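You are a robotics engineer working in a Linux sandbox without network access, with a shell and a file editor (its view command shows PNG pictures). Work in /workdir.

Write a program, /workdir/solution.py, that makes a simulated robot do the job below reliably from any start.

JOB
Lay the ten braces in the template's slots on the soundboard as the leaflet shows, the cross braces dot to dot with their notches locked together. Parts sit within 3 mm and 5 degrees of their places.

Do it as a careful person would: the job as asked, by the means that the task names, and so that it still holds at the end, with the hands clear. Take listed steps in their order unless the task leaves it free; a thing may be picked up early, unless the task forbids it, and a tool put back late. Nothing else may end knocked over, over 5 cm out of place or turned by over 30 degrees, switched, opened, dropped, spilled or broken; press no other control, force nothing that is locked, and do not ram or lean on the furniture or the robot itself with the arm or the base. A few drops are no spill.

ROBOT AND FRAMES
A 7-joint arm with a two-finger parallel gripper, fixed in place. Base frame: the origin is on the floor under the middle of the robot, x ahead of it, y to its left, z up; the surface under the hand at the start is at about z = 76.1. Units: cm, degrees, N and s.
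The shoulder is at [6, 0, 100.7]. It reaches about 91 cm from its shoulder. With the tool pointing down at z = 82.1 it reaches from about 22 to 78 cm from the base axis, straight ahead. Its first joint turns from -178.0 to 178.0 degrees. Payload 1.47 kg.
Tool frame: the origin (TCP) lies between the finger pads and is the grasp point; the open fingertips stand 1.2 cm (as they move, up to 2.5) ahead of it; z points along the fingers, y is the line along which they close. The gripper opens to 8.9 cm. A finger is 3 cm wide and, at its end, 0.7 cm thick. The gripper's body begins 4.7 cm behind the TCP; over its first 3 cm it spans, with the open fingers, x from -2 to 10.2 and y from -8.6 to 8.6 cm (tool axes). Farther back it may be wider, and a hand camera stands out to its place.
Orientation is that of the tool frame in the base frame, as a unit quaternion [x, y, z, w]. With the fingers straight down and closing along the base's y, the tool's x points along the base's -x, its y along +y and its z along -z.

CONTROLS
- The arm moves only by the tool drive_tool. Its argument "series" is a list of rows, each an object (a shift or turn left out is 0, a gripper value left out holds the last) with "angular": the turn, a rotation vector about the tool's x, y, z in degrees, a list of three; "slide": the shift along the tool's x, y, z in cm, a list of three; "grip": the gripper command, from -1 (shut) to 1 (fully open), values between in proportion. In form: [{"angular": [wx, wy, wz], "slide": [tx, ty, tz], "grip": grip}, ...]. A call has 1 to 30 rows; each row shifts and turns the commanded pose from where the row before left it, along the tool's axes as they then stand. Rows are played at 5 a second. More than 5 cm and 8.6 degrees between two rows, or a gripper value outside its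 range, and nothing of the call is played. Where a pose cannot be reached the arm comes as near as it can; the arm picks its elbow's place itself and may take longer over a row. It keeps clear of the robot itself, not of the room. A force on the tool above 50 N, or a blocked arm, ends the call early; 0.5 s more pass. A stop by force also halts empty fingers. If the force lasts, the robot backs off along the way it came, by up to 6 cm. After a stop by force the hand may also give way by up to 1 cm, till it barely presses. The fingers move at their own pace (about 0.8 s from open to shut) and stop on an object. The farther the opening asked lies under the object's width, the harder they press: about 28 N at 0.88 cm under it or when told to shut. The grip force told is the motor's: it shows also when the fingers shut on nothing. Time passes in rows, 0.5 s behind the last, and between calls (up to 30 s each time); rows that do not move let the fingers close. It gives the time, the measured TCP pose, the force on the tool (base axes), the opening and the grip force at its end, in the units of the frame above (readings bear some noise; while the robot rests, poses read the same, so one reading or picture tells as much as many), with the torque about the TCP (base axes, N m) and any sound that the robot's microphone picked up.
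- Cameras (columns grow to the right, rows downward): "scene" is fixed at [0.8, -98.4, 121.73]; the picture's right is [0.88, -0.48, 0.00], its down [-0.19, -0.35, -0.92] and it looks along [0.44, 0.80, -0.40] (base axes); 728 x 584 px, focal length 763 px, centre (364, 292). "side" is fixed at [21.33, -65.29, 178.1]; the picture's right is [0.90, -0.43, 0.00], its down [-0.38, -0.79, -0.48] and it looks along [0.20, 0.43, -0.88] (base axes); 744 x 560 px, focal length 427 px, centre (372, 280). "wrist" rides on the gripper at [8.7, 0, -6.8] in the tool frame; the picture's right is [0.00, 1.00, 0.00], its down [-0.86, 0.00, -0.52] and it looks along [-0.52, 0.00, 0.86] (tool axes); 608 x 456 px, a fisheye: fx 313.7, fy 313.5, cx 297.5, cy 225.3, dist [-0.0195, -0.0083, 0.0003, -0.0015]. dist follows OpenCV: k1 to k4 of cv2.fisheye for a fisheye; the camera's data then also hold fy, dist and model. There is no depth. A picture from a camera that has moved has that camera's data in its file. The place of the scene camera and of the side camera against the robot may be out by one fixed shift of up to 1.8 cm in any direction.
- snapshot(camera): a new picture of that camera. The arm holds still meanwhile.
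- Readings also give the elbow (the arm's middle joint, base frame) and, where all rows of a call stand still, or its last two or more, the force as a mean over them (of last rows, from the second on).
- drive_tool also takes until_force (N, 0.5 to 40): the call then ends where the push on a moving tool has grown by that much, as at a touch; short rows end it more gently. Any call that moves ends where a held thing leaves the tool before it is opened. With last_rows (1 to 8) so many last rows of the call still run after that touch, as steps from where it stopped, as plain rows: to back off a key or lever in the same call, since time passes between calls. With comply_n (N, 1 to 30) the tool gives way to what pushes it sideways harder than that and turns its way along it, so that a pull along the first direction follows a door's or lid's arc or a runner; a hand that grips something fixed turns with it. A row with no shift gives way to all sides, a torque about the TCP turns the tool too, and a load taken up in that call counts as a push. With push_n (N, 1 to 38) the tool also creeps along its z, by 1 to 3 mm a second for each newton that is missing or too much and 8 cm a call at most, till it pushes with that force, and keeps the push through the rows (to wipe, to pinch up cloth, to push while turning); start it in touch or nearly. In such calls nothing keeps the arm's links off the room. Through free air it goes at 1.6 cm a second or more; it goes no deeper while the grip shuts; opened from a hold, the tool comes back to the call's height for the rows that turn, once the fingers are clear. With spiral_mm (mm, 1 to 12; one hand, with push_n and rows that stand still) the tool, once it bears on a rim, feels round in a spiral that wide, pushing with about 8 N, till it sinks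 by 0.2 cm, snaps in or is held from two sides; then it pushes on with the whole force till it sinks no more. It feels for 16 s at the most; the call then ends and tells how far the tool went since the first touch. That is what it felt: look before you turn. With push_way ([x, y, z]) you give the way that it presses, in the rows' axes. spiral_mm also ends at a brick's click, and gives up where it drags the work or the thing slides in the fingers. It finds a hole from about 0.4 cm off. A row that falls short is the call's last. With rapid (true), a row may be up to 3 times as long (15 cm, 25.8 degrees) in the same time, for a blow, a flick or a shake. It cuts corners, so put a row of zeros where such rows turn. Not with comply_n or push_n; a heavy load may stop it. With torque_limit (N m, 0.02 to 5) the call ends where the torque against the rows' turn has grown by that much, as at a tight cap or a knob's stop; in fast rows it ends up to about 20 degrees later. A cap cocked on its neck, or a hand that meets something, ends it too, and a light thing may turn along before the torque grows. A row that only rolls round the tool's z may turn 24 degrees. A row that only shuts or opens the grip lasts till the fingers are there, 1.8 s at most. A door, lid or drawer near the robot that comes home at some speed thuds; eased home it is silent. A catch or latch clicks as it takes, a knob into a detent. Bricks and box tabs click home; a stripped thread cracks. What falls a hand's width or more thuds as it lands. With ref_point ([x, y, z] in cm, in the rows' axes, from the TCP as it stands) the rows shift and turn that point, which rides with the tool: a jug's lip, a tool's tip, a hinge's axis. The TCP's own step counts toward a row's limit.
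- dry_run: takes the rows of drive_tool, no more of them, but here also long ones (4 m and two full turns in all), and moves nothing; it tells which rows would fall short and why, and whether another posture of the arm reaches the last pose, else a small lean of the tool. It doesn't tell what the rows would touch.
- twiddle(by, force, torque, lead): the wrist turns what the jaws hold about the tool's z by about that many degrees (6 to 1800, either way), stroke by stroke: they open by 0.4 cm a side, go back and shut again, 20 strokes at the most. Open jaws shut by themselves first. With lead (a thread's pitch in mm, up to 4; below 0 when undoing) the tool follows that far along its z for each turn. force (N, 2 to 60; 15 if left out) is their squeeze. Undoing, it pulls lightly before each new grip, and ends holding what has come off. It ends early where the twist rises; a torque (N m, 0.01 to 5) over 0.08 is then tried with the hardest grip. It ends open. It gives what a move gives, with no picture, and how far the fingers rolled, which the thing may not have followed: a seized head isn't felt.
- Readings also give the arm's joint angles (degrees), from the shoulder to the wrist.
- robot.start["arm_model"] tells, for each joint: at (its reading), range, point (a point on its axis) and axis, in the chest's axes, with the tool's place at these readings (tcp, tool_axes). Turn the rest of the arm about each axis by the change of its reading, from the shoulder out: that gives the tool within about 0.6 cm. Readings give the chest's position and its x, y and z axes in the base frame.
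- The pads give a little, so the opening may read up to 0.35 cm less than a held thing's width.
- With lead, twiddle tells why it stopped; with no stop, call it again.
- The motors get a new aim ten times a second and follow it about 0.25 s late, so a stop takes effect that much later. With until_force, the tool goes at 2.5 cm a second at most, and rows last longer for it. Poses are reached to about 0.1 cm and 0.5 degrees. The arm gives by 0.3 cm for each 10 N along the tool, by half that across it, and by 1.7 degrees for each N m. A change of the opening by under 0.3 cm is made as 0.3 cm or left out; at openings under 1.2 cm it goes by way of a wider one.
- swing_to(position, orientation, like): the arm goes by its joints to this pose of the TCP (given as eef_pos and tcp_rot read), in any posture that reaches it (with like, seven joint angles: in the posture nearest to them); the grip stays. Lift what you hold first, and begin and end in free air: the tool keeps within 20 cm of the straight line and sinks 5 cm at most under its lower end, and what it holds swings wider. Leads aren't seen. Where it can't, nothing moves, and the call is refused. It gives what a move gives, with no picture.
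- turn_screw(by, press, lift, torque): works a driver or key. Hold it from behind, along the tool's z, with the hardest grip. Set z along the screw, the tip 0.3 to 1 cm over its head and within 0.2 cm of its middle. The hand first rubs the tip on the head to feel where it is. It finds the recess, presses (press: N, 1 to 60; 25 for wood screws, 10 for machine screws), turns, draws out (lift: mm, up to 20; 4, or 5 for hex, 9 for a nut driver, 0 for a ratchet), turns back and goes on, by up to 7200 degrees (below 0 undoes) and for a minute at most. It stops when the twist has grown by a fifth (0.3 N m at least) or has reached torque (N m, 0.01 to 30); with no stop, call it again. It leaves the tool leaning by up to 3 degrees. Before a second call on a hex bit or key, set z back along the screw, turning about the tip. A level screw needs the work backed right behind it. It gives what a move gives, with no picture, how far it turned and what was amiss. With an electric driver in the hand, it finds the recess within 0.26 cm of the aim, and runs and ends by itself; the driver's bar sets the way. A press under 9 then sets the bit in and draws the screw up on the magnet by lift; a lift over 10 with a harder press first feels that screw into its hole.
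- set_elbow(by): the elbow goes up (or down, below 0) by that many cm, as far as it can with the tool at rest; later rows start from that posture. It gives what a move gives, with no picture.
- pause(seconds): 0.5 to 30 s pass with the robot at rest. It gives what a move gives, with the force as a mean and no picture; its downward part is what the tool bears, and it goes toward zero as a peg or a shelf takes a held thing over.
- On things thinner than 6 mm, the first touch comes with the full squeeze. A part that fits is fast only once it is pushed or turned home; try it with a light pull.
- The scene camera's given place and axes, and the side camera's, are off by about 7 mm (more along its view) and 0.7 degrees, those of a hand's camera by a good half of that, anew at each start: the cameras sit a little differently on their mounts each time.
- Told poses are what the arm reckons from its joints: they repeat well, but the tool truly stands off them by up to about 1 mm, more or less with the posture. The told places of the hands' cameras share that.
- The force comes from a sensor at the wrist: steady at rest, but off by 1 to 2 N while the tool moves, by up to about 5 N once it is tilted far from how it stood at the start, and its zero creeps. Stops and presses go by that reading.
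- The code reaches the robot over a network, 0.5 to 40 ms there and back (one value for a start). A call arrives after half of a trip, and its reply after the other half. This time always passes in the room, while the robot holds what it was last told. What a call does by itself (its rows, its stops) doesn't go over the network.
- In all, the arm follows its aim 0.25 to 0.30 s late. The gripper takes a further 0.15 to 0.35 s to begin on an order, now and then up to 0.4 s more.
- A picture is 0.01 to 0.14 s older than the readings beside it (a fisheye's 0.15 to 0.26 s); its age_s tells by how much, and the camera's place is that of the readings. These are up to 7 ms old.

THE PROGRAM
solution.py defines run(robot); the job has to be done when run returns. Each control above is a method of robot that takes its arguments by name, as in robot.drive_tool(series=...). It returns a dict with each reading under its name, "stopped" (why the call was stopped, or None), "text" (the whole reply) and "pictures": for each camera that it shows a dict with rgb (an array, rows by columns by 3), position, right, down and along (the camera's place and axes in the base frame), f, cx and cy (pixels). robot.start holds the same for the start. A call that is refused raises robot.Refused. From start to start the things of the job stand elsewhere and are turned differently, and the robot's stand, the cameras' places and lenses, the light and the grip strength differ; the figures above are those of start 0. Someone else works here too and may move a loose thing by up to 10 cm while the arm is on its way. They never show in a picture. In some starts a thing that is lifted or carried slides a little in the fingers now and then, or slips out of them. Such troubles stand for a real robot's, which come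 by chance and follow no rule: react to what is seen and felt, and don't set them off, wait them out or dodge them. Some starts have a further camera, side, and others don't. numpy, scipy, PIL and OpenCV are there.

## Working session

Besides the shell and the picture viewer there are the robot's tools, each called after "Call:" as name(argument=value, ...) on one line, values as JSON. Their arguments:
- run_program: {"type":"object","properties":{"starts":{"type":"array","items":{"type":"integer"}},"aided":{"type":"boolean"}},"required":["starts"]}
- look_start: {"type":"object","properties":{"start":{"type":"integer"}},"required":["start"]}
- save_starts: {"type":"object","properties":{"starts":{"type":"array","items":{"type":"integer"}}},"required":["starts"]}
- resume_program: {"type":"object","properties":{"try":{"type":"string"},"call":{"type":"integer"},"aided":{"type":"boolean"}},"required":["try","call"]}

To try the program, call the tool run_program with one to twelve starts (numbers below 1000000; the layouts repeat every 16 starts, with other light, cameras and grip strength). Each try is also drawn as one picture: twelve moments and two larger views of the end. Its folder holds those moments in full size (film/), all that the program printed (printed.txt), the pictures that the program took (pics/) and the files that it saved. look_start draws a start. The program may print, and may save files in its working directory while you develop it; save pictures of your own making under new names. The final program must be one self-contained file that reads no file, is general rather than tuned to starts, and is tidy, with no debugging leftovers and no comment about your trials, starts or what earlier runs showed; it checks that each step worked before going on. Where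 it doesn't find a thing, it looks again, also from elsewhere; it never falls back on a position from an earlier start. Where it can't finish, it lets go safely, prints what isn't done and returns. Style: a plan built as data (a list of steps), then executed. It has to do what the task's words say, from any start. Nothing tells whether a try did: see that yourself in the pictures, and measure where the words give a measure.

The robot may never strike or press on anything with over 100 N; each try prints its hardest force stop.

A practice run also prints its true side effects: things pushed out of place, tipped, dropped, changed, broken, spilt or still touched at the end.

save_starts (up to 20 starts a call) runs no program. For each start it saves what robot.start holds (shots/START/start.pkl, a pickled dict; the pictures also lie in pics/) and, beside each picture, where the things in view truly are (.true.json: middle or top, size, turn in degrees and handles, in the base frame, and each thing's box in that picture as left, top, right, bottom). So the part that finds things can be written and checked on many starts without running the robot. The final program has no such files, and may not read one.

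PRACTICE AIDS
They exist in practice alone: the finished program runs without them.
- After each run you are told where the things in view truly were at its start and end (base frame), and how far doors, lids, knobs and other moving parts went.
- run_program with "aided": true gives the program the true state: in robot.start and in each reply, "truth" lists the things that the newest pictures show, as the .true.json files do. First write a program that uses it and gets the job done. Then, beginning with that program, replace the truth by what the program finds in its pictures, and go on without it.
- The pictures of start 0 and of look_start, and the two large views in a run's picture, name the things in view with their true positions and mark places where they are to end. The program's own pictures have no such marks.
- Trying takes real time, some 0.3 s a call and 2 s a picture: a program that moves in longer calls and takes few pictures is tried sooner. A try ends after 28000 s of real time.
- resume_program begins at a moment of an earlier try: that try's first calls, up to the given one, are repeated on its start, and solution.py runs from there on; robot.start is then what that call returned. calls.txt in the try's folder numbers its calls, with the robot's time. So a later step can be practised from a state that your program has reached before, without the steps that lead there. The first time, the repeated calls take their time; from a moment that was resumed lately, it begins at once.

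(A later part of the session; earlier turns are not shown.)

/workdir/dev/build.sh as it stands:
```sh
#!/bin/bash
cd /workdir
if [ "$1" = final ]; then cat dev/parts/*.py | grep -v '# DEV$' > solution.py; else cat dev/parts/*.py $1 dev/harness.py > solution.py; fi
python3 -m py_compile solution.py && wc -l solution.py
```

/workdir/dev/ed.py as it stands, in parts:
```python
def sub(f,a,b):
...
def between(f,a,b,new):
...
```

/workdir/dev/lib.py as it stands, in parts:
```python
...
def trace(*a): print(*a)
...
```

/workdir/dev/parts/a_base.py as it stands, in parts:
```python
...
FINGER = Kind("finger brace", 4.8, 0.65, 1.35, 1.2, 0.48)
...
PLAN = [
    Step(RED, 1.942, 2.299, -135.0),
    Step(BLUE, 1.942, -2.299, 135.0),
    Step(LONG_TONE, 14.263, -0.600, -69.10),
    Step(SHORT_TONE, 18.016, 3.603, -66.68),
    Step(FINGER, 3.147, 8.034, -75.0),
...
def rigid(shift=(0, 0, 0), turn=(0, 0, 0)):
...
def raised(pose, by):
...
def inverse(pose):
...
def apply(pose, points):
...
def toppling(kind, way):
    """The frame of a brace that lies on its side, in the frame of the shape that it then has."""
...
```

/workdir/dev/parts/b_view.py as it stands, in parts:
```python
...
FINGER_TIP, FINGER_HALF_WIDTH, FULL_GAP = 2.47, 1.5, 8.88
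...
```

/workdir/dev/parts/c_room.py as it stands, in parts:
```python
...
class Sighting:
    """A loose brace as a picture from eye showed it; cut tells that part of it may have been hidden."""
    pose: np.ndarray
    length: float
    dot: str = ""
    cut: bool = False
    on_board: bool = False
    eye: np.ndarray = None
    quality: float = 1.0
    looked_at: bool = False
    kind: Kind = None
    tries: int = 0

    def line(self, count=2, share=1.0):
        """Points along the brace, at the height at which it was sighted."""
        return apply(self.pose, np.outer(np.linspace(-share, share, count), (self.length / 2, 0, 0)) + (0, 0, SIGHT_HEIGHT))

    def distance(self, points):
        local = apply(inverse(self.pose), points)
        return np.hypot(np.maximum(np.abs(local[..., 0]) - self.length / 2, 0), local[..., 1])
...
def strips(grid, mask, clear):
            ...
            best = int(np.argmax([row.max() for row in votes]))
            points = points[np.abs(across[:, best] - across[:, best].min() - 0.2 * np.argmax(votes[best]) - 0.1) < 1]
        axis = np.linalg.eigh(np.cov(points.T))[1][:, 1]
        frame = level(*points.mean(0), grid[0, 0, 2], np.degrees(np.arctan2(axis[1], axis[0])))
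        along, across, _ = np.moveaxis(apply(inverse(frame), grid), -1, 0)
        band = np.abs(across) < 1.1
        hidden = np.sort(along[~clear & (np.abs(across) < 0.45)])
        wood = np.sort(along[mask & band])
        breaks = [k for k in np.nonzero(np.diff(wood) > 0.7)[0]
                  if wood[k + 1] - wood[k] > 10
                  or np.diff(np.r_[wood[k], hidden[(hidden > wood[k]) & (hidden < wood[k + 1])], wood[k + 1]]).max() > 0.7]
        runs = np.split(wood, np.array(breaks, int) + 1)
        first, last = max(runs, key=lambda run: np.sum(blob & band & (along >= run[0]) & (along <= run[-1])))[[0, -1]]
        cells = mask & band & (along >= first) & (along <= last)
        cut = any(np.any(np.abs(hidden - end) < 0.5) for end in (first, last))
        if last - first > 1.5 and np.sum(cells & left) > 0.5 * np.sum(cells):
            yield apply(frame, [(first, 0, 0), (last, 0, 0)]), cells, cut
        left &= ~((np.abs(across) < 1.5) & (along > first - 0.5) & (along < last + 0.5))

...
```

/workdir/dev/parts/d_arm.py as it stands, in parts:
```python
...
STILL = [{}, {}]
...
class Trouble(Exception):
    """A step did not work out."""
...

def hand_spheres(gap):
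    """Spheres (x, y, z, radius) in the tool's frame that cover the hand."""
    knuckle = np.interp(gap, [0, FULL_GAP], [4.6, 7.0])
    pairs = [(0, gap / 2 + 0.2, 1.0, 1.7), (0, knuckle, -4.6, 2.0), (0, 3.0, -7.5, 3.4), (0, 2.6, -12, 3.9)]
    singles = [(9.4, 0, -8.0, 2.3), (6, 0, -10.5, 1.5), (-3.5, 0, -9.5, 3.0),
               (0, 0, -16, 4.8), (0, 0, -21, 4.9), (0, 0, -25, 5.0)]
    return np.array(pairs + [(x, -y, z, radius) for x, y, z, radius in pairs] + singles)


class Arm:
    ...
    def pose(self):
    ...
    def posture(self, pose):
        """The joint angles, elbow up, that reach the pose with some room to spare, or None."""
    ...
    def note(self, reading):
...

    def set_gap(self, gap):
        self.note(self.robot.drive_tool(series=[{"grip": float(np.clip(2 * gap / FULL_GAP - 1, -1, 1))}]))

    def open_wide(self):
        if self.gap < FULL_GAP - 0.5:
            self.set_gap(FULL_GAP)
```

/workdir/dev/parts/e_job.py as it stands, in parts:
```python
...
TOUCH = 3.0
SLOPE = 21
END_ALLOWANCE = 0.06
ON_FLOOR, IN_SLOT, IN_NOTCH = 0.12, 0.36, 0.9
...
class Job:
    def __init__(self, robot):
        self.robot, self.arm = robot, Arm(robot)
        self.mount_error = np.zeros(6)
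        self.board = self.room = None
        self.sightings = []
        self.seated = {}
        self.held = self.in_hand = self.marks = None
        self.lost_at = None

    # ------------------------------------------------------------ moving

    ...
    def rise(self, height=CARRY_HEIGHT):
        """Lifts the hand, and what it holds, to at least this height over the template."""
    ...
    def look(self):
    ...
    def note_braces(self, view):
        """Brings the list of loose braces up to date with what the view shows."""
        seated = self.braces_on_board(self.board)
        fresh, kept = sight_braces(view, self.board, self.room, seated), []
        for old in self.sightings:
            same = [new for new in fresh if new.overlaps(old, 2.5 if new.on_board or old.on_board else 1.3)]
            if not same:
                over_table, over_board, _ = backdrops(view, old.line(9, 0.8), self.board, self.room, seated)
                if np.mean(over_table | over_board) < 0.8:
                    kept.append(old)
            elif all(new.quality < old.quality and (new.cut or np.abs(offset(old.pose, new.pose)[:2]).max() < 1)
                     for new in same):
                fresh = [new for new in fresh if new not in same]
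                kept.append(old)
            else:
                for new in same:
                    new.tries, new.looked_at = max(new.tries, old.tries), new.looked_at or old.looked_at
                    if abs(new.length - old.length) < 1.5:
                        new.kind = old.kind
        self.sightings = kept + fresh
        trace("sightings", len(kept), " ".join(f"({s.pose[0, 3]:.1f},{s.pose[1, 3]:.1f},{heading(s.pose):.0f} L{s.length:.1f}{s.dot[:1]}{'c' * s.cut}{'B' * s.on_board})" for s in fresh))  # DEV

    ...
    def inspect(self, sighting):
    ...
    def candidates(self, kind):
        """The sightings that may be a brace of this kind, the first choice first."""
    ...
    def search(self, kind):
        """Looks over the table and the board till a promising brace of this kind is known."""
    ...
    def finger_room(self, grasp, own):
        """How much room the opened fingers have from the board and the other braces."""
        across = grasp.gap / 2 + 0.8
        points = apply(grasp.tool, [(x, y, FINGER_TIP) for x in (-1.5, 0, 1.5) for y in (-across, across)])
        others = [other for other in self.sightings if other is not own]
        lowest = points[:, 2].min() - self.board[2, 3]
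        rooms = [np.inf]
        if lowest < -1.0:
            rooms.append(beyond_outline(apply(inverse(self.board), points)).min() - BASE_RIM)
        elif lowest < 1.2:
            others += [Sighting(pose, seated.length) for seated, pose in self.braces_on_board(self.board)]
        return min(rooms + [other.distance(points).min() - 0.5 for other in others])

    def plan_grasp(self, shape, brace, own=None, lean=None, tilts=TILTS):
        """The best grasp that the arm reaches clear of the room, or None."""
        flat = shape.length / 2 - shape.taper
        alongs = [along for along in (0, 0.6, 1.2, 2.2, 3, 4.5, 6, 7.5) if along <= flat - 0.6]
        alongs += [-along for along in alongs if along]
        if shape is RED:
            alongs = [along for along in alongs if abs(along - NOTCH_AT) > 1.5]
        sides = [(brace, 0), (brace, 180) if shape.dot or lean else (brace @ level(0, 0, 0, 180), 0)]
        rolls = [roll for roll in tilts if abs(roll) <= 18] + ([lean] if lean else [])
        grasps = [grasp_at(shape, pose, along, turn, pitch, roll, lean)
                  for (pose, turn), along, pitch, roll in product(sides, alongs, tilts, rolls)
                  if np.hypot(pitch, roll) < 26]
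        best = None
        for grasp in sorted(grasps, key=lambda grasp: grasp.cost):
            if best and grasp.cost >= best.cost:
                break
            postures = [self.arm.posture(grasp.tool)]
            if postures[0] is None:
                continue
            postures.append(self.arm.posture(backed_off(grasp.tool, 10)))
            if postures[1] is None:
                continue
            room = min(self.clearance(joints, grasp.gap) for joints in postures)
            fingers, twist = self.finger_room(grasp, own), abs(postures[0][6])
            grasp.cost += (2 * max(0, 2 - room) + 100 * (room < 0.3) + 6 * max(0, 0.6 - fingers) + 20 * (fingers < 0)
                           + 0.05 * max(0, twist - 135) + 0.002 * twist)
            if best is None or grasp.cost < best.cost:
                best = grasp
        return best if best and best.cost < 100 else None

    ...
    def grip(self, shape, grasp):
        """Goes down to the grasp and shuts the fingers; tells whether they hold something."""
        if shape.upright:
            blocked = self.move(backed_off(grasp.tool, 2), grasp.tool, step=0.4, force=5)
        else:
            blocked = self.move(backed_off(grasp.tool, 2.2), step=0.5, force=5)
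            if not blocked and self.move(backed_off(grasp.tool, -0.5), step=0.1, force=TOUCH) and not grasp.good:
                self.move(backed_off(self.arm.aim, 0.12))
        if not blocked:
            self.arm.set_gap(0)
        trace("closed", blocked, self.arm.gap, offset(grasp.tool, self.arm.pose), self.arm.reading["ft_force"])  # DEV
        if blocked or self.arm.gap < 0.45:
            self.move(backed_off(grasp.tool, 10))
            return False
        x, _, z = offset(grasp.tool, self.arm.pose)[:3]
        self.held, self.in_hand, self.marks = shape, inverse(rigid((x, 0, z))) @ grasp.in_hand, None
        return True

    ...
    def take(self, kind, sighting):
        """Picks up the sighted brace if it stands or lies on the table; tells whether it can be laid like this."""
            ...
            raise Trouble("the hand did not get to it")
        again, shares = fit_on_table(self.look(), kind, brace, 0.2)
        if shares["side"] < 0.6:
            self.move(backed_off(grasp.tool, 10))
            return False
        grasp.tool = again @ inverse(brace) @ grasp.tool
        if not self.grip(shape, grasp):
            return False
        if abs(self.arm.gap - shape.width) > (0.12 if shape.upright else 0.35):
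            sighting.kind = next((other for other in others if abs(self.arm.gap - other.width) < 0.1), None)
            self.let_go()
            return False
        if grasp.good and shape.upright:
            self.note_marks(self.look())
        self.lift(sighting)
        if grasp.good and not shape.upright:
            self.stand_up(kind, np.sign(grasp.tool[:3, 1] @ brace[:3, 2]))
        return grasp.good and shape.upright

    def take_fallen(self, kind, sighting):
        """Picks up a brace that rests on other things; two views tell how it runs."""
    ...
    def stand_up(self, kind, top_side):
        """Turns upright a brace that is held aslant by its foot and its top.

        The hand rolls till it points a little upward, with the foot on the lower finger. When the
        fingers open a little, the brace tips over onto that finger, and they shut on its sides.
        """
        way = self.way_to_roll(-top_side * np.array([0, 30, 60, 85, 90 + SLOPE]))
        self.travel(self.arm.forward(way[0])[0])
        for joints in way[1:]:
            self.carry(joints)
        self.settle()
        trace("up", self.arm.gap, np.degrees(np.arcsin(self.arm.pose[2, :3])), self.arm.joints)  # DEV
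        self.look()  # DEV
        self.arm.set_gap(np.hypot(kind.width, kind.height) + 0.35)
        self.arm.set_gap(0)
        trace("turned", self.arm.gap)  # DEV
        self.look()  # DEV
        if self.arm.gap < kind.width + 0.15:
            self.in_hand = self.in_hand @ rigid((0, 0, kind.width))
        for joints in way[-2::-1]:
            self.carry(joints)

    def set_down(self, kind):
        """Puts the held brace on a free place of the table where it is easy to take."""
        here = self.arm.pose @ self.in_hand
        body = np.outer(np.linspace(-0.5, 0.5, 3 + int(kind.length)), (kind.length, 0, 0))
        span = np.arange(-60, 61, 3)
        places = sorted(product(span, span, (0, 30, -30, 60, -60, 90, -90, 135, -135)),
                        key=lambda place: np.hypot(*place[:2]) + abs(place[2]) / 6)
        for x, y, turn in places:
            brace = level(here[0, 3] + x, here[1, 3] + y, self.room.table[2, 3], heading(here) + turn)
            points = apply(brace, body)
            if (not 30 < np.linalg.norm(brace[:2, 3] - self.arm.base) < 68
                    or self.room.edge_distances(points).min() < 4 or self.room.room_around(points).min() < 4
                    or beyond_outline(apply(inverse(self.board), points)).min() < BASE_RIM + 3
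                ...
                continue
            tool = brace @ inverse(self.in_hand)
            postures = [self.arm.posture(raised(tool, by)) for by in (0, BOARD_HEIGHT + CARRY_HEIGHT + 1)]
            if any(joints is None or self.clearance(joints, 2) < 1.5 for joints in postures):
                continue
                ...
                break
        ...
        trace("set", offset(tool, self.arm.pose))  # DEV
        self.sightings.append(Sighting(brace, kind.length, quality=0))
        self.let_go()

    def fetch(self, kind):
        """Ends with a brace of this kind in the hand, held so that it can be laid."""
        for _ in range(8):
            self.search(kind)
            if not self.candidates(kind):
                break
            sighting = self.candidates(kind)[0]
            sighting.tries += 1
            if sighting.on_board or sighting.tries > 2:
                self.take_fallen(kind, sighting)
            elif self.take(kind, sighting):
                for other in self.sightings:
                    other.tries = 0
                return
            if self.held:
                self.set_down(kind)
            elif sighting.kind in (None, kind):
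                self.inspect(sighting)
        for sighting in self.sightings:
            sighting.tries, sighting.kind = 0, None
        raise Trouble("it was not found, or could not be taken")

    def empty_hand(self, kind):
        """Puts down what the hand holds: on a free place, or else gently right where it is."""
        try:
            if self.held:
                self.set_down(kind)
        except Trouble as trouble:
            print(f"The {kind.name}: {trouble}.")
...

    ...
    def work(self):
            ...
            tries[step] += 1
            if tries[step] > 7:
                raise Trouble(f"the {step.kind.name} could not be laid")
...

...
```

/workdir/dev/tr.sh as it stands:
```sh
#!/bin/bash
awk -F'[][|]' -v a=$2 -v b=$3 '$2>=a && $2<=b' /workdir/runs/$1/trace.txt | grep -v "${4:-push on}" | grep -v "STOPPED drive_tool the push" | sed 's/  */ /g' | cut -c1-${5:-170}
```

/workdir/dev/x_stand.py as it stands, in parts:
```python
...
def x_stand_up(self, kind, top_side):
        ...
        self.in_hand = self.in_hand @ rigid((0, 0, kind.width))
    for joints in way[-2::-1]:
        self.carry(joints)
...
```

View /tmp/a.png

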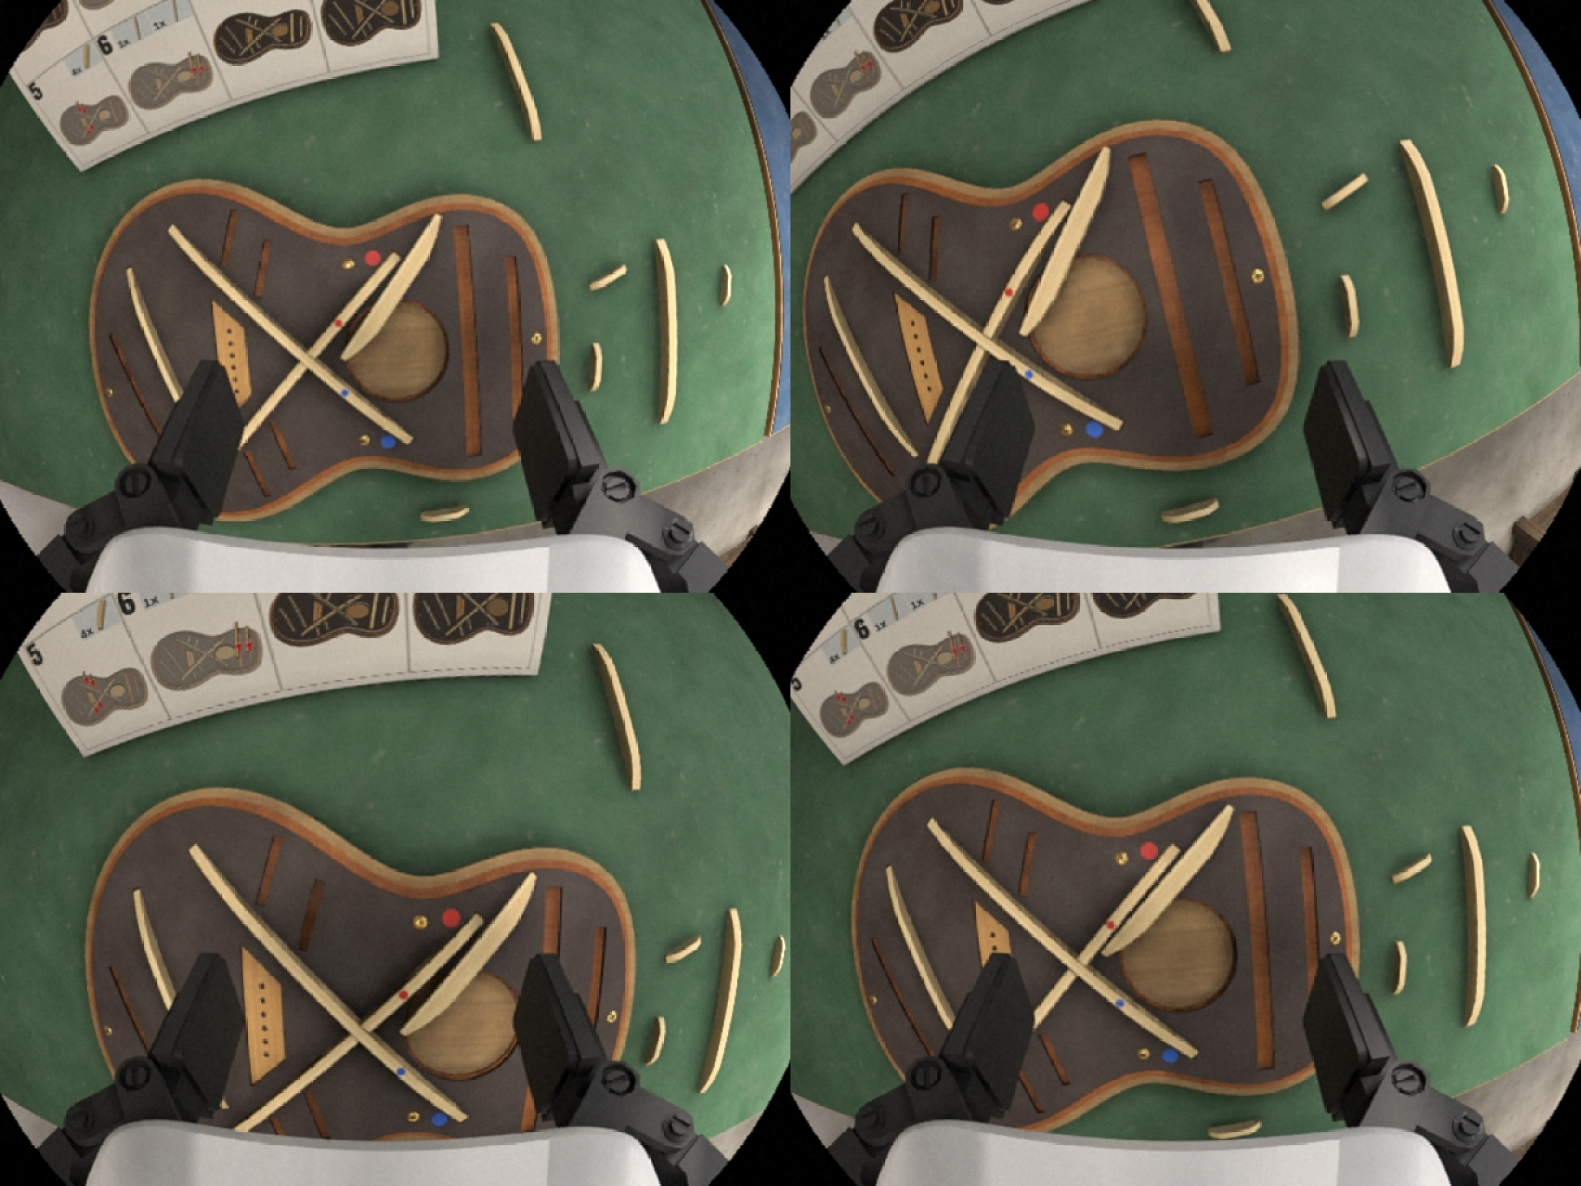

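```bash
cd /workdir; cp -r dev/parts dev/parts_027; cat dev/ed.py; cat > /tmp/e1.py <<'EOF'
exec(open('/workdir/dev/ed.py').read())
sub(C,"for k in np.nonzero(np.diff(wood) > 0.7)[0]","for k in np.nonzero(np.diff(wood) > 1.2)[0]")
sub(C,"wood[k + 1]]).max() > 0.7]","wood[k + 1]]).max() > 1.2]")
sub(C,'''    """A loose brace as a picture from eye showed it; cut tells that part of it may have been hidden."""''',
'''    """A loose brace as a picture from eye showed it.

    cut tells that part of it may have been hidden, placed that the robot itself put it there.
    """''')
sub(C,"    looked_at: bool = False\n","    looked_at: bool = False\n    placed: bool = False\n")
sub(E,"                        new.kind = old.kind\n","                        new.kind, new.placed = old.kind, old.placed\n")
sub(D,'''    def set_gap(self, gap):
        self.note(self.robot.drive_tool(series=[{"grip": float(np.clip(2 * gap / FULL_GAP - 1, -1, 1))}]))
''','''    def set_gap(self, gap):
        self.note(self.robot.drive_tool(series=[{"grip": grip_for(gap)}]))

    def loosen(self, gap, rows):
        """Opens the fingers for just so many rows; these move a hair, so that they don't wait for the fingers."""
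        opening = [{"slide": [0.02, 0, 0], "grip": grip_for(gap)}] * rows
        self.note(self.robot.drive_tool(series=opening + [{"slide": [-0.02 * rows, 0, 0], "grip": -1}] + 2 * STILL))
''')
sub(D,'''def hand_spheres(gap):''','''def grip_for(gap):
    return float(np.clip(2 * gap / FULL_GAP - 1, -1, 1))


def hand_spheres(gap):''')
sub(E,"SLOPE = 21\n","SLOPE, TOPPLING_ROLL = 20, 38\n")
between(E,'''        self.look()  # DEV
        self.arm.set_gap(np.hypot''','''        for joints in way[-2::-1]''','''        self.look()  # DEV
        for rows in (1, 2, 2):
            self.arm.loosen(np.hypot(kind.width, kind.height) + 0.35, rows)
            if self.arm.gap < kind.width + 0.15:
                self.in_hand = self.in_hand @ rigid((0, 0, kind.width))
                break
        trace("turned", rows, self.arm.gap)  # DEV
        self.look()  # DEV
''')
sub(E,"        fingers open a little, the brace tips","        fingers open for a moment, the brace tips")
sub(E,'''        across = grasp.gap / 2 + 0.8
        points = apply(grasp.tool, [(x, y, FINGER_TIP) for x in (-1.5, 0, 1.5) for y in (-across, across)])
''','''        points = apply(grasp.tool, [(x, side * (grasp.gap / 2 + y), FINGER_TIP)
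                                    for x, y, side in product((-1.5, -0.5, 0.5, 1.5), (0.2, 0.8), (1, -1))])
''')
sub(E,'''        flat = shape.length / 2 - shape.taper
        alongs = [along for along in (0, 0.6, 1.2, 2.2, 3, 4.5, 6, 7.5) if along <= flat - 0.6]
''','''        farthest = shape.length / 2 - (shape.taper + 0.6 if shape.upright else 0.1)
        alongs = [along for along in (0, 0.6, 1.2, 2.2, 3, 4.5, 6, 7, 9, 12) if along <= farthest]
''')
sub(E,'''            grasp.cost += (2 * max(0, 2 - room) + 100 * (room < 0.3) + 6 * max(0, 0.6 - fingers) + 20 * (fingers < 0)
                           + 0.05 * max(0, twist - 135) + 0.002 * twist)
''','''            missed = sum(np.linalg.norm(place - grasp.tool[:2, 3]) < 1 for place in self.missed_at)
            grasp.cost += (2 * max(0, 2 - room) + 100 * (room < 0.3) + 6 * max(0, 0.6 - fingers) + 20 * (fingers < 0)
                           + 0.05 * max(0, twist - 135) + 0.002 * twist + 3 * missed)
''')
sub(E,"        self.lost_at = None\n\n    # ---","        self.lost_at, self.missed_at = None, []\n\n    # ---")
sub(E,'''        if blocked or self.arm.gap < 0.45:
''','''        if blocked or self.arm.gap < 0.45:
            self.missed_at.append(grasp.tool[:2, 3])
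''')
sub(E,'''        if abs(self.arm.gap - shape.width) > (0.12 if shape.upright else 0.35):
''','''        if shape.upright and abs(self.arm.gap - shape.width) > 0.12:
''')
sub(E,'''        if grasp.good and not shape.upright:
''','''        if grasp.good and not shape.upright and self.arm.gap > kind.height - 0.25:
''')
sub(E,'''    def set_down(self, kind):
        """Puts the held brace on a free place of the table where it is easy to take."""''','''    def set_down(self, kind, roll=0):
        """Puts the held brace, rolled by so much, on a free place of the table where it is easy to take."""''')
sub(E,"            tool = brace @ inverse(self.in_hand)\n            postures = [self.arm.posture(raised(tool, by))","            tool = brace @ rigid(turn=(roll, 0, 0)) @ inverse(self.in_hand)\n            postures = [self.arm.posture(raised(tool, by))")
sub(E,"Sighting(brace, kind.length, quality=0))","Sighting(brace, kind.length, quality=0, placed=True))")
between(E,"    def fetch(self, kind):","    def empty_hand",'''    def fetch(self, kind):
        """Ends with a brace of this kind in the hand, held so that it can be laid.

        One that stands on a free place and still does not show its shape is upside down, and is toppled.
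        """
        for _ in range(10):
            self.search(kind)
            if not self.candidates(kind):
                break
            sighting = self.candidates(kind)[0]
            sighting.tries += 1
            if sighting.on_board or sighting.tries > 2:
                self.take_fallen(kind, sighting)
            elif self.take(kind, sighting):
                for other in self.sightings:
                    other.tries = 0
                self.missed_at.clear()
                return
            if self.held:
                upside_down = sighting.placed and sighting.tries > 2 and self.arm.gap < kind.width + 0.15
                self.set_down(kind, TOPPLING_ROLL if upside_down else 0)
            elif sighting.kind in (None, kind):
                self.inspect(sighting)
        for sighting in self.sightings:
            sighting.tries, sighting.kind = 0, None
        raise Trouble("it was not found, or could not be taken")

''')
sub(E,"if tries[step] > 7:","if tries[step] > 9:")
EOF
python3 /tmp/e1.py; dev/build.sh; dev/tr.sh 028_start38 86 200 "board seen\|verify" 150 | head -40
```

```text
def sub(f,a,b):
    s=open(f).read(); assert s.count(a)==1,(f,a,s.count(a)); open(f,'w').write(s.replace(a,b))
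def between(f,a,b,new):
    s=open(f).read(); i=s.index(a); j=s.index(b,i+1) if b else len(s); open(f,'w').write(s[:i]+new+s[j:])
A,B,C,D,E=('/workdir/dev/parts/'+n+'.py' for n in ('a_base','b_view','c_room','d_arm','e_job'))
1740 solution.py
[88|25] DROPPED long tone bar [27.003 -4.009 6.46 ] 0.0
[88|25] TROUBLE it slipped out of the fingers
[101|29] ===== long tone bar 158.0
[104|30] sightings 7 (21.4,60.0,56 L19.4)
[104|30] grasp 0.04 True [-1.2 0. -3.22 0. 0. 0. ] [0. 0. 0.] [75.225 44.437 0. 85.641 0.003 49.926 19.426]
[108|31] identify long tone bar True [21.456 60.007 73.941] 55.74 {back:0.00 front:1.00 side:1.00}
[108|31] identify wide transverse brace True [20.852 59.597 73.94 ] 55.72 {back:0.00 front:0.80 side:0.50}
[108|31] identify wide transverse brace True [20.852 59.596 73.94 ] 55.72 {back:0.00 front:0.80 side:0.50}
[112|32] sightings 7 (21.4,60.0,56 L19.4)
[112|32] grasp 0.04 True [-1.2 0. -3.22 0. 0. 0. ] [0. 0. 0.] [75.197 44.524 0. 85.486 0.003 49.994 19.338]
[116|33] identify long tone bar True [21.435 60.01 73.94 ] 55.71 {back:0.00 front:1.00 side:1.00}
[116|33] identify wide transverse brace True [20.831 59.604 73.94 ] 55.7 {back:0.00 front:0.80 side:0.50}
[116|33] identify wide transverse brace True [20.831 59.603 73.94 ] 55.7 {back:0.00 front:0.80 side:0.50}
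[120|34] sightings 7 (21.4,60.0,56 L19.4)
[120|34] grasp 3.27 True [-2.093 0. -3.602 0. -6. 0. ] [ 0. -18.815 -179.014] [ 25.656 72.678 0. 37.33 -9.241 59.513 156.842]
[124|35] identify long tone bar False [77.405 31.984 74.265] 52.08 {back:1.00 front:0.00 side:0.64 taper:0.32}
[124|35] identify long tone bar False [78.678 31.666 74.265] 51.88 {back:0.50 front:0.00 side:0.82 taper:0.41}
[124|35] identify long tone bar True [77.946 31.59 73.94 ] 51.87 {back:1.00 front:0.00 side:0.86}
[124|35] identify wide transverse brace True [78.076 32.329 73.941] 51.9 {back:1.00 front:1.00 side:1.00}
[128|36] sightings 5 (78.1,32.1,52 L20.2) (56.8,16.5,-152 L4.8) (67.1,29.5,56 L4.8)
[131|37] sightings 7 (78.1,32.2,52 L20.2)
[134|38] sightings 7 (70.1,14.6,-140 L14.3)
[137|39] sightings 6 (53.3,2.9,121 L4.8) (56.5,16.3,-153 L4.8)
[140|40] sightings 8 
[143|41] sightings 8 
[146|42] sightings 7 (76.1,-2.1,-159 L14.2)
[149|43] sightings 8 
[152|44] sightings 8 
[155|45] sightings 8 
[158|46] sightings 8 
[161|47] sightings 8 
[167|49] fallen [16.052 52.01 75.271] [26.903 67.977 75.167]
[167|49] grasp 3.04 False [ 0. 0. -2.59 0. 0. 0. ] [-0. -0. 0.] [75.47 42.633 0. 88.773 0.141 48.889 19.58 ]
[174|49] closed None 0.65 [ 0.01 0.037 0.558 -0.042 -0.102 -0.15 ] [-0.1, 0.3, 0.3]
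[176|49] set down [18.477 59.959 73.94 ] 55.949312172012334
[180|49] set [ 0.034 -0.027 -0.668 -0.054 0.101 -0.101]
[182|49] grasp 0.04 True [-1.2 0. -3.22 0. 0. 0. ] [ 0. 0. -0.] [77.796 43.149 0. 87.927 0.003 48.928 21.847]
[187|50] identify long tone bar True [18.498 59.928 73.941] 55.86 {back:0.00 front:1.00 side:1.00}
[187|50] identify wide transverse brace True [17.901 59.514 73.94 ] 55.88 {back:0.00 front:0.80 side:0.50}
[187|50] identify wide transverse brace True [17.901 59.514 73.94 ] 55.88 {back:0.00 front:0.80 side:0.50}
```

```bash
cd /workdir; cat > dev/x_flip.py <<'E'

def tell(job, tag, kind):
    s = job.robot.snapshot(camera="wrist"); tool = job.arm.pose
    T = [t for t in s['truth'] if t['name'] == kind.name]
    t = min(T, key=lambda t: np.linalg.norm(np.array(t['centre']) - tool[:3, 3])) if T else None
    trace("TELL", tag, kind.name, t and t['tilt'])

_attempt, _done = Job.attempt, set()
def x_attempt(self, step):
    global identify, fit_on_table
    index = PLAN.index(step); kind = step.kind
    if step not in _done and index not in (5, 7):
        _done.add(step)
        mode = (index + int(abs(self.robot.start["eef_pos"][0] * 100))) % 3
        try:
            self.fetch(kind)
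            self.set_down(kind, TOPPLING_ROLL)
            s = self.sightings[-1]
            self.rise(); tell(self, "toppled", kind)
            self.inspect(s)
            s = min(self.sightings, key=lambda o: o.distance(s.pose[:3, 3]))
            if mode == 0:
                real = identify, fit_on_table
                def mirrored(view, kind, sighting):
                    global fit_on_table
                    brace = real[0](view, kind, sighting)
                    if brace is None or brace[2, 2] > 0.7: return brace
                    fit_on_table = lambda view, kind, guess, within: (guess, {"side": 1})
                    way = np.sign(brace[2, 1])
                    return brace @ inverse(toppling(kind, way)) @ toppling(kind, -way)
                identify = mirrored
                try: self.take(kind, s)
                finally: identify, fit_on_table = real
                if self.held:
                    self.set_down(kind); self.sightings[-1].placed = False
                    self.rise(); tell(self, "flipped", kind)
            if kind is FINGER:
                s = min(self.sightings, key=lambda o: o.distance(self.arm.pose[:3, 3]))
                s.tries = 0
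        except Trouble as t:
            trace("TROUBLE x", t); self.empty_hand(kind)
    return _attempt(self, step)
Job.attempt = x_attempt
E
dev/build.sh dev/x_flip.py
```

```text
1783 solution.py
```

Call:
run_program(starts=[37,33,41,38,44,47], aided=true)

```text
start 37: the program ran to its end; ended at 965 s after 660 calls; force stops 0; side effects: none; picture: runs/032_start37/film.png
truly, at the start (base frame, cm): red-dotted cross brace middle [42.1, 18.2, 74.8], turned -172.0 degrees; blue-dotted cross brace middle [41.0, 24.1, 74.8], turned -3.0 degrees; long tone bar middle [54.3, 35.0, 74.7], turned -36.0 degrees; short tone bar middle [56.1, -57.4, 74.7], turned -120.0 degrees; wide transverse brace middle [49.5, -37.8, 74.8], turned 2.0 degrees; narrow transverse brace middle [66.9, -49.8, 74.7], turned 103.0 degrees; finger brace middle [37.6, -44.4, 74.7], turned -84.0 degrees; finger brace middle [28.2, -45.8, 74.7], turned -88.0 degrees; finger brace middle [41.4, -47.1, 74.7], turned 72.0 degrees; finger brace middle [25.2, -38.8, 74.7], turned 77.0 degrees
truly, at the end (base frame, cm): red-dotted cross brace middle [39.1, -9.2, 76.9], turned -45.0 degrees; blue-dotted cross brace middle [40.9, 29.2, 74.4], turned 14.0 degrees; long tone bar middle [54.3, 35.0, 74.7], turned -36.0 degrees; short tone bar middle [56.1, -57.4, 74.7], turned -120.0 degrees; wide transverse brace middle [49.5, -37.8, 74.8], turned 2.0 degrees; narrow transverse brace middle [66.9, -49.8, 74.7], turned 103.0 degrees; finger brace middle [37.6, -44.4, 74.7], turned -84.0 degrees; finger brace middle [28.2, -45.8, 74.7], turned -88.0 degrees; finger brace middle [41.4, -47.1, 74.7], turned 72.0 degrees; finger brace middle [25.2, -38.8, 74.7], turned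 77.0 degrees; leaflet middle [76.8, -18.8, 87.3], turned -84.0 degrees
The red-dotted cross brace: it slipped out of the fingers.
The blue-dotted cross brace: it slipped out of the fingers.
The blue-dotted cross brace: it was not found, or could not be taken.
The blue-dotted cross brace: it was not found, or could not be taken.
The blue-dotted cross brace: it was not found, or could not be taken.
The blue-dotted cross brace: it was not found, or could not be taken.
The blue-dotted cross brace: it was not found, or could not be taken.
The blue-dotted cross brace: it was not found, or could not be taken.
The blue-dotted cross brace: it was not found, or could not be taken.
The blue-dotted cross brace: it was not found, or could not be taken.
Stopping: the blue-dotted cross brace could not be laid.
Not laid: blue-dotted cross brace, long tone bar, short tone bar, finger brace, finger brace, finger brace, finger brace, wide transverse brace, narrow transverse brace.

start 33: the program ran to its end; ended at 3793 s after 2486 calls; force stops 0; side effects: none; picture: runs/032_start33/film.png
truly, at the start (base frame, cm): red-dotted cross brace middle [12.0, 51.3, 74.8], turned 40.0 degrees; blue-dotted cross brace middle [17.6, 64.5, 74.8], turned 48.0 degrees; long tone bar middle [6.1, 71.6, 74.7], turned -51.0 degrees; short tone bar middle [74.6, 0.1, 74.7], turned -159.0 degrees; wide transverse brace middle [67.6, 23.9, 74.8], turned 54.0 degrees; narrow transverse brace middle [53.2, 0.0, 74.7], turned -13.0 degrees; finger brace middle [78.7, 22.2, 74.7], turned 8.0 degrees; finger brace middle [28.8, 21.5, 74.7], turned 31.0 degrees; finger brace middle [50.8, 10.7, 74.7], turned -155.0 degrees; finger brace middle [34.0, 14.6, 74.7], turned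 -51.0 degrees
truly, at the end (base frame, cm): 
The short tone bar: it slipped out of the fingers.
The finger brace does not sit well in its slot.
The wide transverse brace: it was not found, or could not be taken.
The finger brace does not sit well in its slot.
The wide transverse brace: it was not found, or could not be taken.
The finger brace does not sit well in its slot.
The wide transverse brace: it was not found, or could not be taken.
The finger brace does not sit well in its slot.
The wide transverse brace: it was not found, or could not be taken.
The finger brace does not sit well in its slot.
The finger brace: it has slid in the fingers.
The finger brace does not sit well in its slot.
The wide transverse brace: it was not found, or could not be taken.
The finger brace does not sit well in its slot.
The finger brace: it has slid in the fingers.
Stopping: the finger brace could not be laid.
Not laid: finger brace, wide transverse brace, narrow transverse brace.

start 41: the program ran to its end; ended at 4393 s after 2916 calls; force stops 2, the hardest at 50 N; side effects: none; picture: runs/032_start41/film.png
truly, at the start (base frame, cm): red-dotted cross brace middle [14.8, 59.3, 74.8], turned -134.0 degrees; blue-dotted cross brace middle [15.8, 68.1, 74.8], turned 40.0 degrees; long tone bar middle [4.6, 71.4, 74.7], turned -127.0 degrees; short tone bar middle [62.7, 2.1, 74.7], turned 41.0 degrees; wide transverse brace middle [62.0, 8.2, 74.8], turned 46.0 degrees; narrow transverse brace middle [71.1, 38.2, 74.7], turned 53.0 degrees; finger brace middle [61.3, 18.3, 74.7], turned -23.0 degrees; finger brace middle [32.9, 15.2, 74.7], turned 139.0 degrees; finger brace middle [53.7, 13.5, 74.7], turned 41.0 degrees; finger brace middle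 [72.8, 3.9, 74.7], turned 35.0 degrees
truly, at the end (base frame, cm): red-dotted cross brace middle [34.2, 35.4, 76.9], turned 0.0 degrees; blue-dotted cross brace middle [37.5, 38.6, 76.9], turned -90.0 degrees; long tone bar middle [27.5, 46.1, 76.8], turned -114.0 degrees; short tone bar middle [21.9, 45.8, 76.8], turned 68.0 degrees; wide transverse brace middle [50.2, 13.7, 74.6], turned 47.0 degrees; narrow transverse brace middle [71.1, 38.2, 74.7], turned 53.0 degrees; finger brace middle [40.7, 43.6, 76.8], turned 30.0 degrees; finger brace middle [29.6, 32.6, 76.8], turned -120.0 degrees; finger brace middle [24.9, 32.1, 76.8], turned 60.0 degrees; finger brace middle [40.7, 47.9, 76.8], turned 30.0 degrees; leaflet middle [56.1, 65.6, 87.3], turned -37.0 degrees
The wide transverse brace: it was not found, or could not be taken.
The finger brace does not sit well in its slot.
The wide transverse brace: it was not found, or could not be taken.
The finger brace does not sit well in its slot.
The wide transverse brace: it was not found, or could not be taken.
The finger brace does not sit well in its slot.
The wide transverse brace: it was not found, or could not be taken.
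The finger brace does not sit well in its slot.
The wide transverse brace: it was not found, or could not be taken.
The finger brace does not sit well in its slot.
The wide transverse brace: it was not found, or could not be taken.
The finger brace does not sit well in its slot.
The wide transverse brace: it was not found, or could not be taken.
The finger brace does not sit well in its slot.
The finger brace: it did not stay upright in its slot.
The wide transverse brace: it was not found, or could not be taken.
The finger brace does not sit well in its slot.
Stopping: the finger brace could not be laid.
Not laid: finger brace, wide transverse brace, narrow transverse brace.

start 38: the program ran to its end; ended at 2442 s after 1654 calls; force stops 0; side effects: none; picture: runs/032_start38/film.png
truly, at the start (base frame, cm): red-dotted cross brace middle [21.6, 62.7, 74.8], turned 40.0 degrees; blue-dotted cross brace middle [16.6, 67.0, 74.8], turned -133.0 degrees; long tone bar middle [4.9, 73.1, 74.7], turned -72.0 degrees; short tone bar middle [76.1, -2.0, 74.7], turned -159.0 degrees; wide transverse brace middle [78.0, 32.3, 74.8], turned -128.0 degrees; narrow transverse brace middle [69.9, 14.5, 74.7], turned 41.0 degrees; finger brace middle [31.0, 24.3, 74.7], turned -72.0 degrees; finger brace middle [56.5, 16.4, 74.7], turned -153.0 degrees; finger brace middle [53.3, 2.8, 74.7], turned -59.0 degrees; finger brace middle [67.0, 29.5, 74.7], turned -123.0 degrees
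truly, at the end (base frame, cm): red-dotted cross brace middle [37.8, 38.9, 76.9], turned 0.0 degrees; blue-dotted cross brace middle [41.0, 42.2, 76.9], turned -90.0 degrees; long tone bar middle [31.1, 49.7, 76.8], turned -114.0 degrees; short tone bar middle [25.5, 49.2, 76.8], turned -112.0 degrees; wide transverse brace middle [66.6, 9.5, 74.6], turned -138.0 degrees; narrow transverse brace middle [71.9, 12.5, 74.7], turned 42.0 degrees; finger brace middle [32.9, 35.7, 76.8], turned 60.0 degrees; finger brace middle [28.6, 35.7, 76.8], turned -120.0 degrees; finger brace middle [44.3, 51.4, 76.8], turned 30.0 degrees; finger brace middle [44.5, 47.2, 76.8], turned -150.0 degrees; leaflet middle [68.5, 62.6, 87.3], turned -41.0 degrees
The wide transverse brace: it slipped out of the fingers.
The finger brace does not sit well in its slot.
The wide transverse brace: it slipped out of the fingers.
The finger brace does not sit well in its slot.
The wide transverse brace: it slipped out of the fingers.
The finger brace does not sit well in its slot.
The wide transverse brace: it slipped out of the fingers.
The finger brace does not sit well in its slot.
The wide transverse brace: it slipped out of the fingers.
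The finger brace does not sit well in its slot.
The wide transverse brace: it slipped out of the fingers.
The finger brace does not sit well in its slot.
The wide transverse brace: it slipped out of the fingers.
The finger brace does not sit well in its slot.
The wide transverse brace: it slipped out of the fingers.
The finger brace does not sit well in its slot.
The wide transverse brace: it slipped out of the fingers.
The finger brace does not sit well in its slot.
Stopping: the finger brace could not be laid.
Not laid: finger brace, wide transverse brace, narrow transverse brace.

start 44: the program ran to its end; ended at 2021 s after 1335 calls; force stops 1, the hardest at 50 N; side effects: none; picture: runs/032_start44/film.png
truly, at the start (base frame, cm): red-dotted cross brace middle [45.6, 47.3, 74.8], turned -166.0 degrees; blue-dotted cross brace middle [48.2, 28.0, 74.8], turned 4.0 degrees; long tone bar middle [54.1, 23.3, 74.7], turned -2.0 degrees; short tone bar middle [63.7, -43.7, 74.7], turned 6.0 degrees; wide transverse brace middle [48.6, -33.6, 74.8], turned -7.0 degrees; narrow transverse brace middle [58.8, -56.1, 74.7], turned -90.0 degrees; finger brace middle [41.9, -43.6, 74.7], turned -164.0 degrees; finger brace middle [29.9, -13.2, 74.7], turned 115.0 degrees; finger brace middle [36.1, -51.7, 74.7], turned -178.0 degrees; finger brace middle [53.1, -43.0, 74.7], turned -77.0 degrees
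truly, at the end (base frame, cm): red-dotted cross brace middle [46.1, 34.2, 74.4], turned 4.0 degrees; blue-dotted cross brace middle [48.3, 32.6, 74.8], turned 6.0 degrees; long tone bar middle [54.1, 23.3, 74.7], turned -2.0 degrees; short tone bar middle [63.7, -43.7, 74.7], turned 6.0 degrees; wide transverse brace middle [48.6, -33.6, 74.8], turned -7.0 degrees; narrow transverse brace middle [58.8, -56.1, 74.7], turned -90.0 degrees; finger brace middle [41.9, -43.6, 74.7], turned -164.0 degrees; finger brace middle [29.9, -13.2, 74.7], turned 115.0 degrees; finger brace middle [36.1, -51.7, 74.7], turned -178.0 degrees; finger brace middle [53.1, -43.0, 74.7], turned -77.0 degrees
The red-dotted cross brace: it was not found, or could not be taken.
The red-dotted cross brace: it was not found, or could not be taken.
The red-dotted cross brace: it was not found, or could not be taken.
The red-dotted cross brace: it was not found, or could not be taken.
The red-dotted cross brace: it was not found, or could not be taken.
The red-dotted cross brace: it was not found, or could not be taken.
The red-dotted cross brace: it was not found, or could not be taken.
The red-dotted cross brace: it was not found, or could not be taken.
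The red-dotted cross brace: it was not found, or could not be taken.
Stopping: the red-dotted cross brace could not be laid.
Not laid: red-dotted cross brace, blue-dotted cross brace, long tone bar, short tone bar, finger brace, finger brace, finger brace, finger brace, wide transverse brace, narrow transverse brace.

start 47: the program ran to its end; ended at 1602 s after 949 calls; force stops 0; side effects: none; picture: runs/032_start47/film.png
truly, at the start (base frame, cm): red-dotted cross brace middle [36.9, 23.7, 74.8], turned 177.0 degrees; blue-dotted cross brace middle [44.2, 33.4, 74.8], turned 1.0 degrees; long tone bar middle [58.7, 40.4, 74.7], turned 6.0 degrees; short tone bar middle [44.8, -52.0, 74.7], turned -46.0 degrees; wide transverse brace middle [48.0, -31.3, 74.8], turned 9.0 degrees; narrow transverse brace middle [57.0, -55.1, 74.7], turned -80.0 degrees; finger brace middle [71.2, -37.9, 74.7], turned -140.0 degrees; finger brace middle [31.1, -52.0, 74.7], turned 62.0 degrees; finger brace middle [53.7, -39.3, 74.7], turned 72.0 degrees; finger brace middle [25.1, -25.1, 74.7], turned -14.0 degrees
truly, at the end (base frame, cm): red-dotted cross brace middle [39.2, -4.2, 76.9], turned -45.0 degrees; blue-dotted cross brace middle [43.8, -4.3, 76.9], turned -135.0 degrees; long tone bar middle [42.1, 8.1, 76.8], turned 21.0 degrees; short tone bar middle [37.8, 11.9, 76.8], turned 23.0 degrees; wide transverse brace middle [48.0, -31.3, 74.8], turned 9.0 degrees; narrow transverse brace middle [57.0, -55.1, 74.7], turned -80.0 degrees; finger brace middle [30.5, 24.1, 74.7], turned 16.0 degrees; finger brace middle [31.1, -52.0, 74.7], turned 62.0 degrees; finger brace middle [33.7, 21.1, 74.7], turned -165.0 degrees; finger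 brace middle [33.7, -3.0, 76.8], turned 15.0 degrees; leaflet middle [75.4, -9.5, 87.3], turned -105.0 degrees
The finger brace: it did not stay upright in its slot.
The finger brace: it has slid in the fingers.
The finger brace: it has slid in the fingers.
The finger brace: it has slid in the fingers.
The finger brace: it has slid in the fingers.
The finger brace: it has slid in the fingers.
The red-dotted cross brace does not sit well in its slot.
The blue-dotted cross brace does not sit well in its slot.
The red-dotted cross brace: it slipped out of the fingers.
The finger brace: it has slid in the fingers.
The finger brace: it has slid in the fingers.
The finger brace: it has slid in the fingers.
Stopping: the finger brace could not be laid.
Not laid: finger brace, finger brace, finger brace, finger brace, wide transverse brace, narrow transverse brace.
```

```bash
cd /workdir; for s in 37 33 41 38 44 47; do echo; echo == $s; grep -E "TELL|turned|\] seated|TROUBLE" runs/032_start$s/trace.txt | awk '{i=$1; sub(/\|.*/,"",i); sub(/\[/,"",i); if($2=="TELL") printf "%s:%s-%s-%s ", i,substr($3,1,4),substr($4,1,4),$NF; else if($2=="turned") printf "t%s/%s ",$3,$4; else if($2=="seated") printf "S "; else printf "%s:T ",i}' | cut -c1-750; done; grep -h "STOPPED" runs/032_start4[14]/trace.txt | grep -v "as was asked\|it sank\|held thing\|spiral" | cut -c1-220 | head
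```

```text
== 37
41:topp-red--90 58:T t1/0.79 S 151:topp-blue-90 183:T 249:T 306:T 363:T 420:T 477:T 534:T 591:T 648:T 

== 33
50:topp-red--90 t1/0.79 S 240:topp-blue-90 t1/0.79 S 342:topp-long-90 t1/0.65 S 427:topp-shor-90 t1/0.61 465:flip-shor-180 638:T t1/0.65 S 738:topp-fing-0 S S 809:topp-fing-90 t1/0.65 847:flip-fing-None S S S 982:topp-wide-None 1252:T S 1516:T S 1778:T S 2040:T 2098:T S S 2407:T 2465:T 

== 41
42:topp-red--90 t1/0.8 S 126:topp-blue-90 t1/0.8 S 242:topp-long-90 t1/0.64 S 327:topp-shor-90 t1/0.64 S 408:topp-fing-90 t1/0.64 446:flip-fing-180 S S 514:topp-fing-None t1/0.64 S S 621:topp-wide-None 805:T S 1095:T S 1464:T S 1755:T S 2003:T S 2248:T S 2553:T S 2621:T S 2904:T 

== 38
42:topp-red--90 t1/0.81 S 140:topp-blue-90 t1/0.81 S 224:topp-long-90 t1/0.65 S 325:topp-shor-90 t1/0.65 363:flip-shor-None t1/0.65 S 593:topp-fing-90 t1/0.65 S S 697:topp-fing-90 t1/0.65 735:flip-fing-None S S 810:topp-wide-None 831:T S 910:T S 990:T S 1112:T S 1208:T S 1288:T S 1388:T S 1560:T S 1640:T 

== 44
42:topp-red--90 t1/0.8 82:flip-red--180 309:T 548:T 835:T 1070:T 1152:T 1200:T 1245:T 1290:T 1335:T 

== 47
45:topp-red--90 t1/0.81 S 131:topp-blue-90 t1/0.81 S 238:topp-long-90 t1/0.63 S 319:topp-shor-90 t1/0.63 S 408:topp-fing-90 t1/0.6 447:flip-fing-180 S 474:T 509:T 548:T 587:T 626:T 677:T 718:T S S 850:T 889:T 928:T 
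[783|153] STOPPED drive_tool stopped in row 1: the force on the tool passed its limit at 50 N (the readings are from after the stop); the commanded pose is now the measured one
[2135|410] STOPPED drive_tool stopped in row 1: the force on the tool passed its limit at 50 N (the readings are from after the stop); the commanded pose is now the measured one
[892|184] STOPPED drive_tool stopped in row 1: the force on the tool passed its limit at 50 N (the readings are from after the stop); the commanded pose is now the measured one
```

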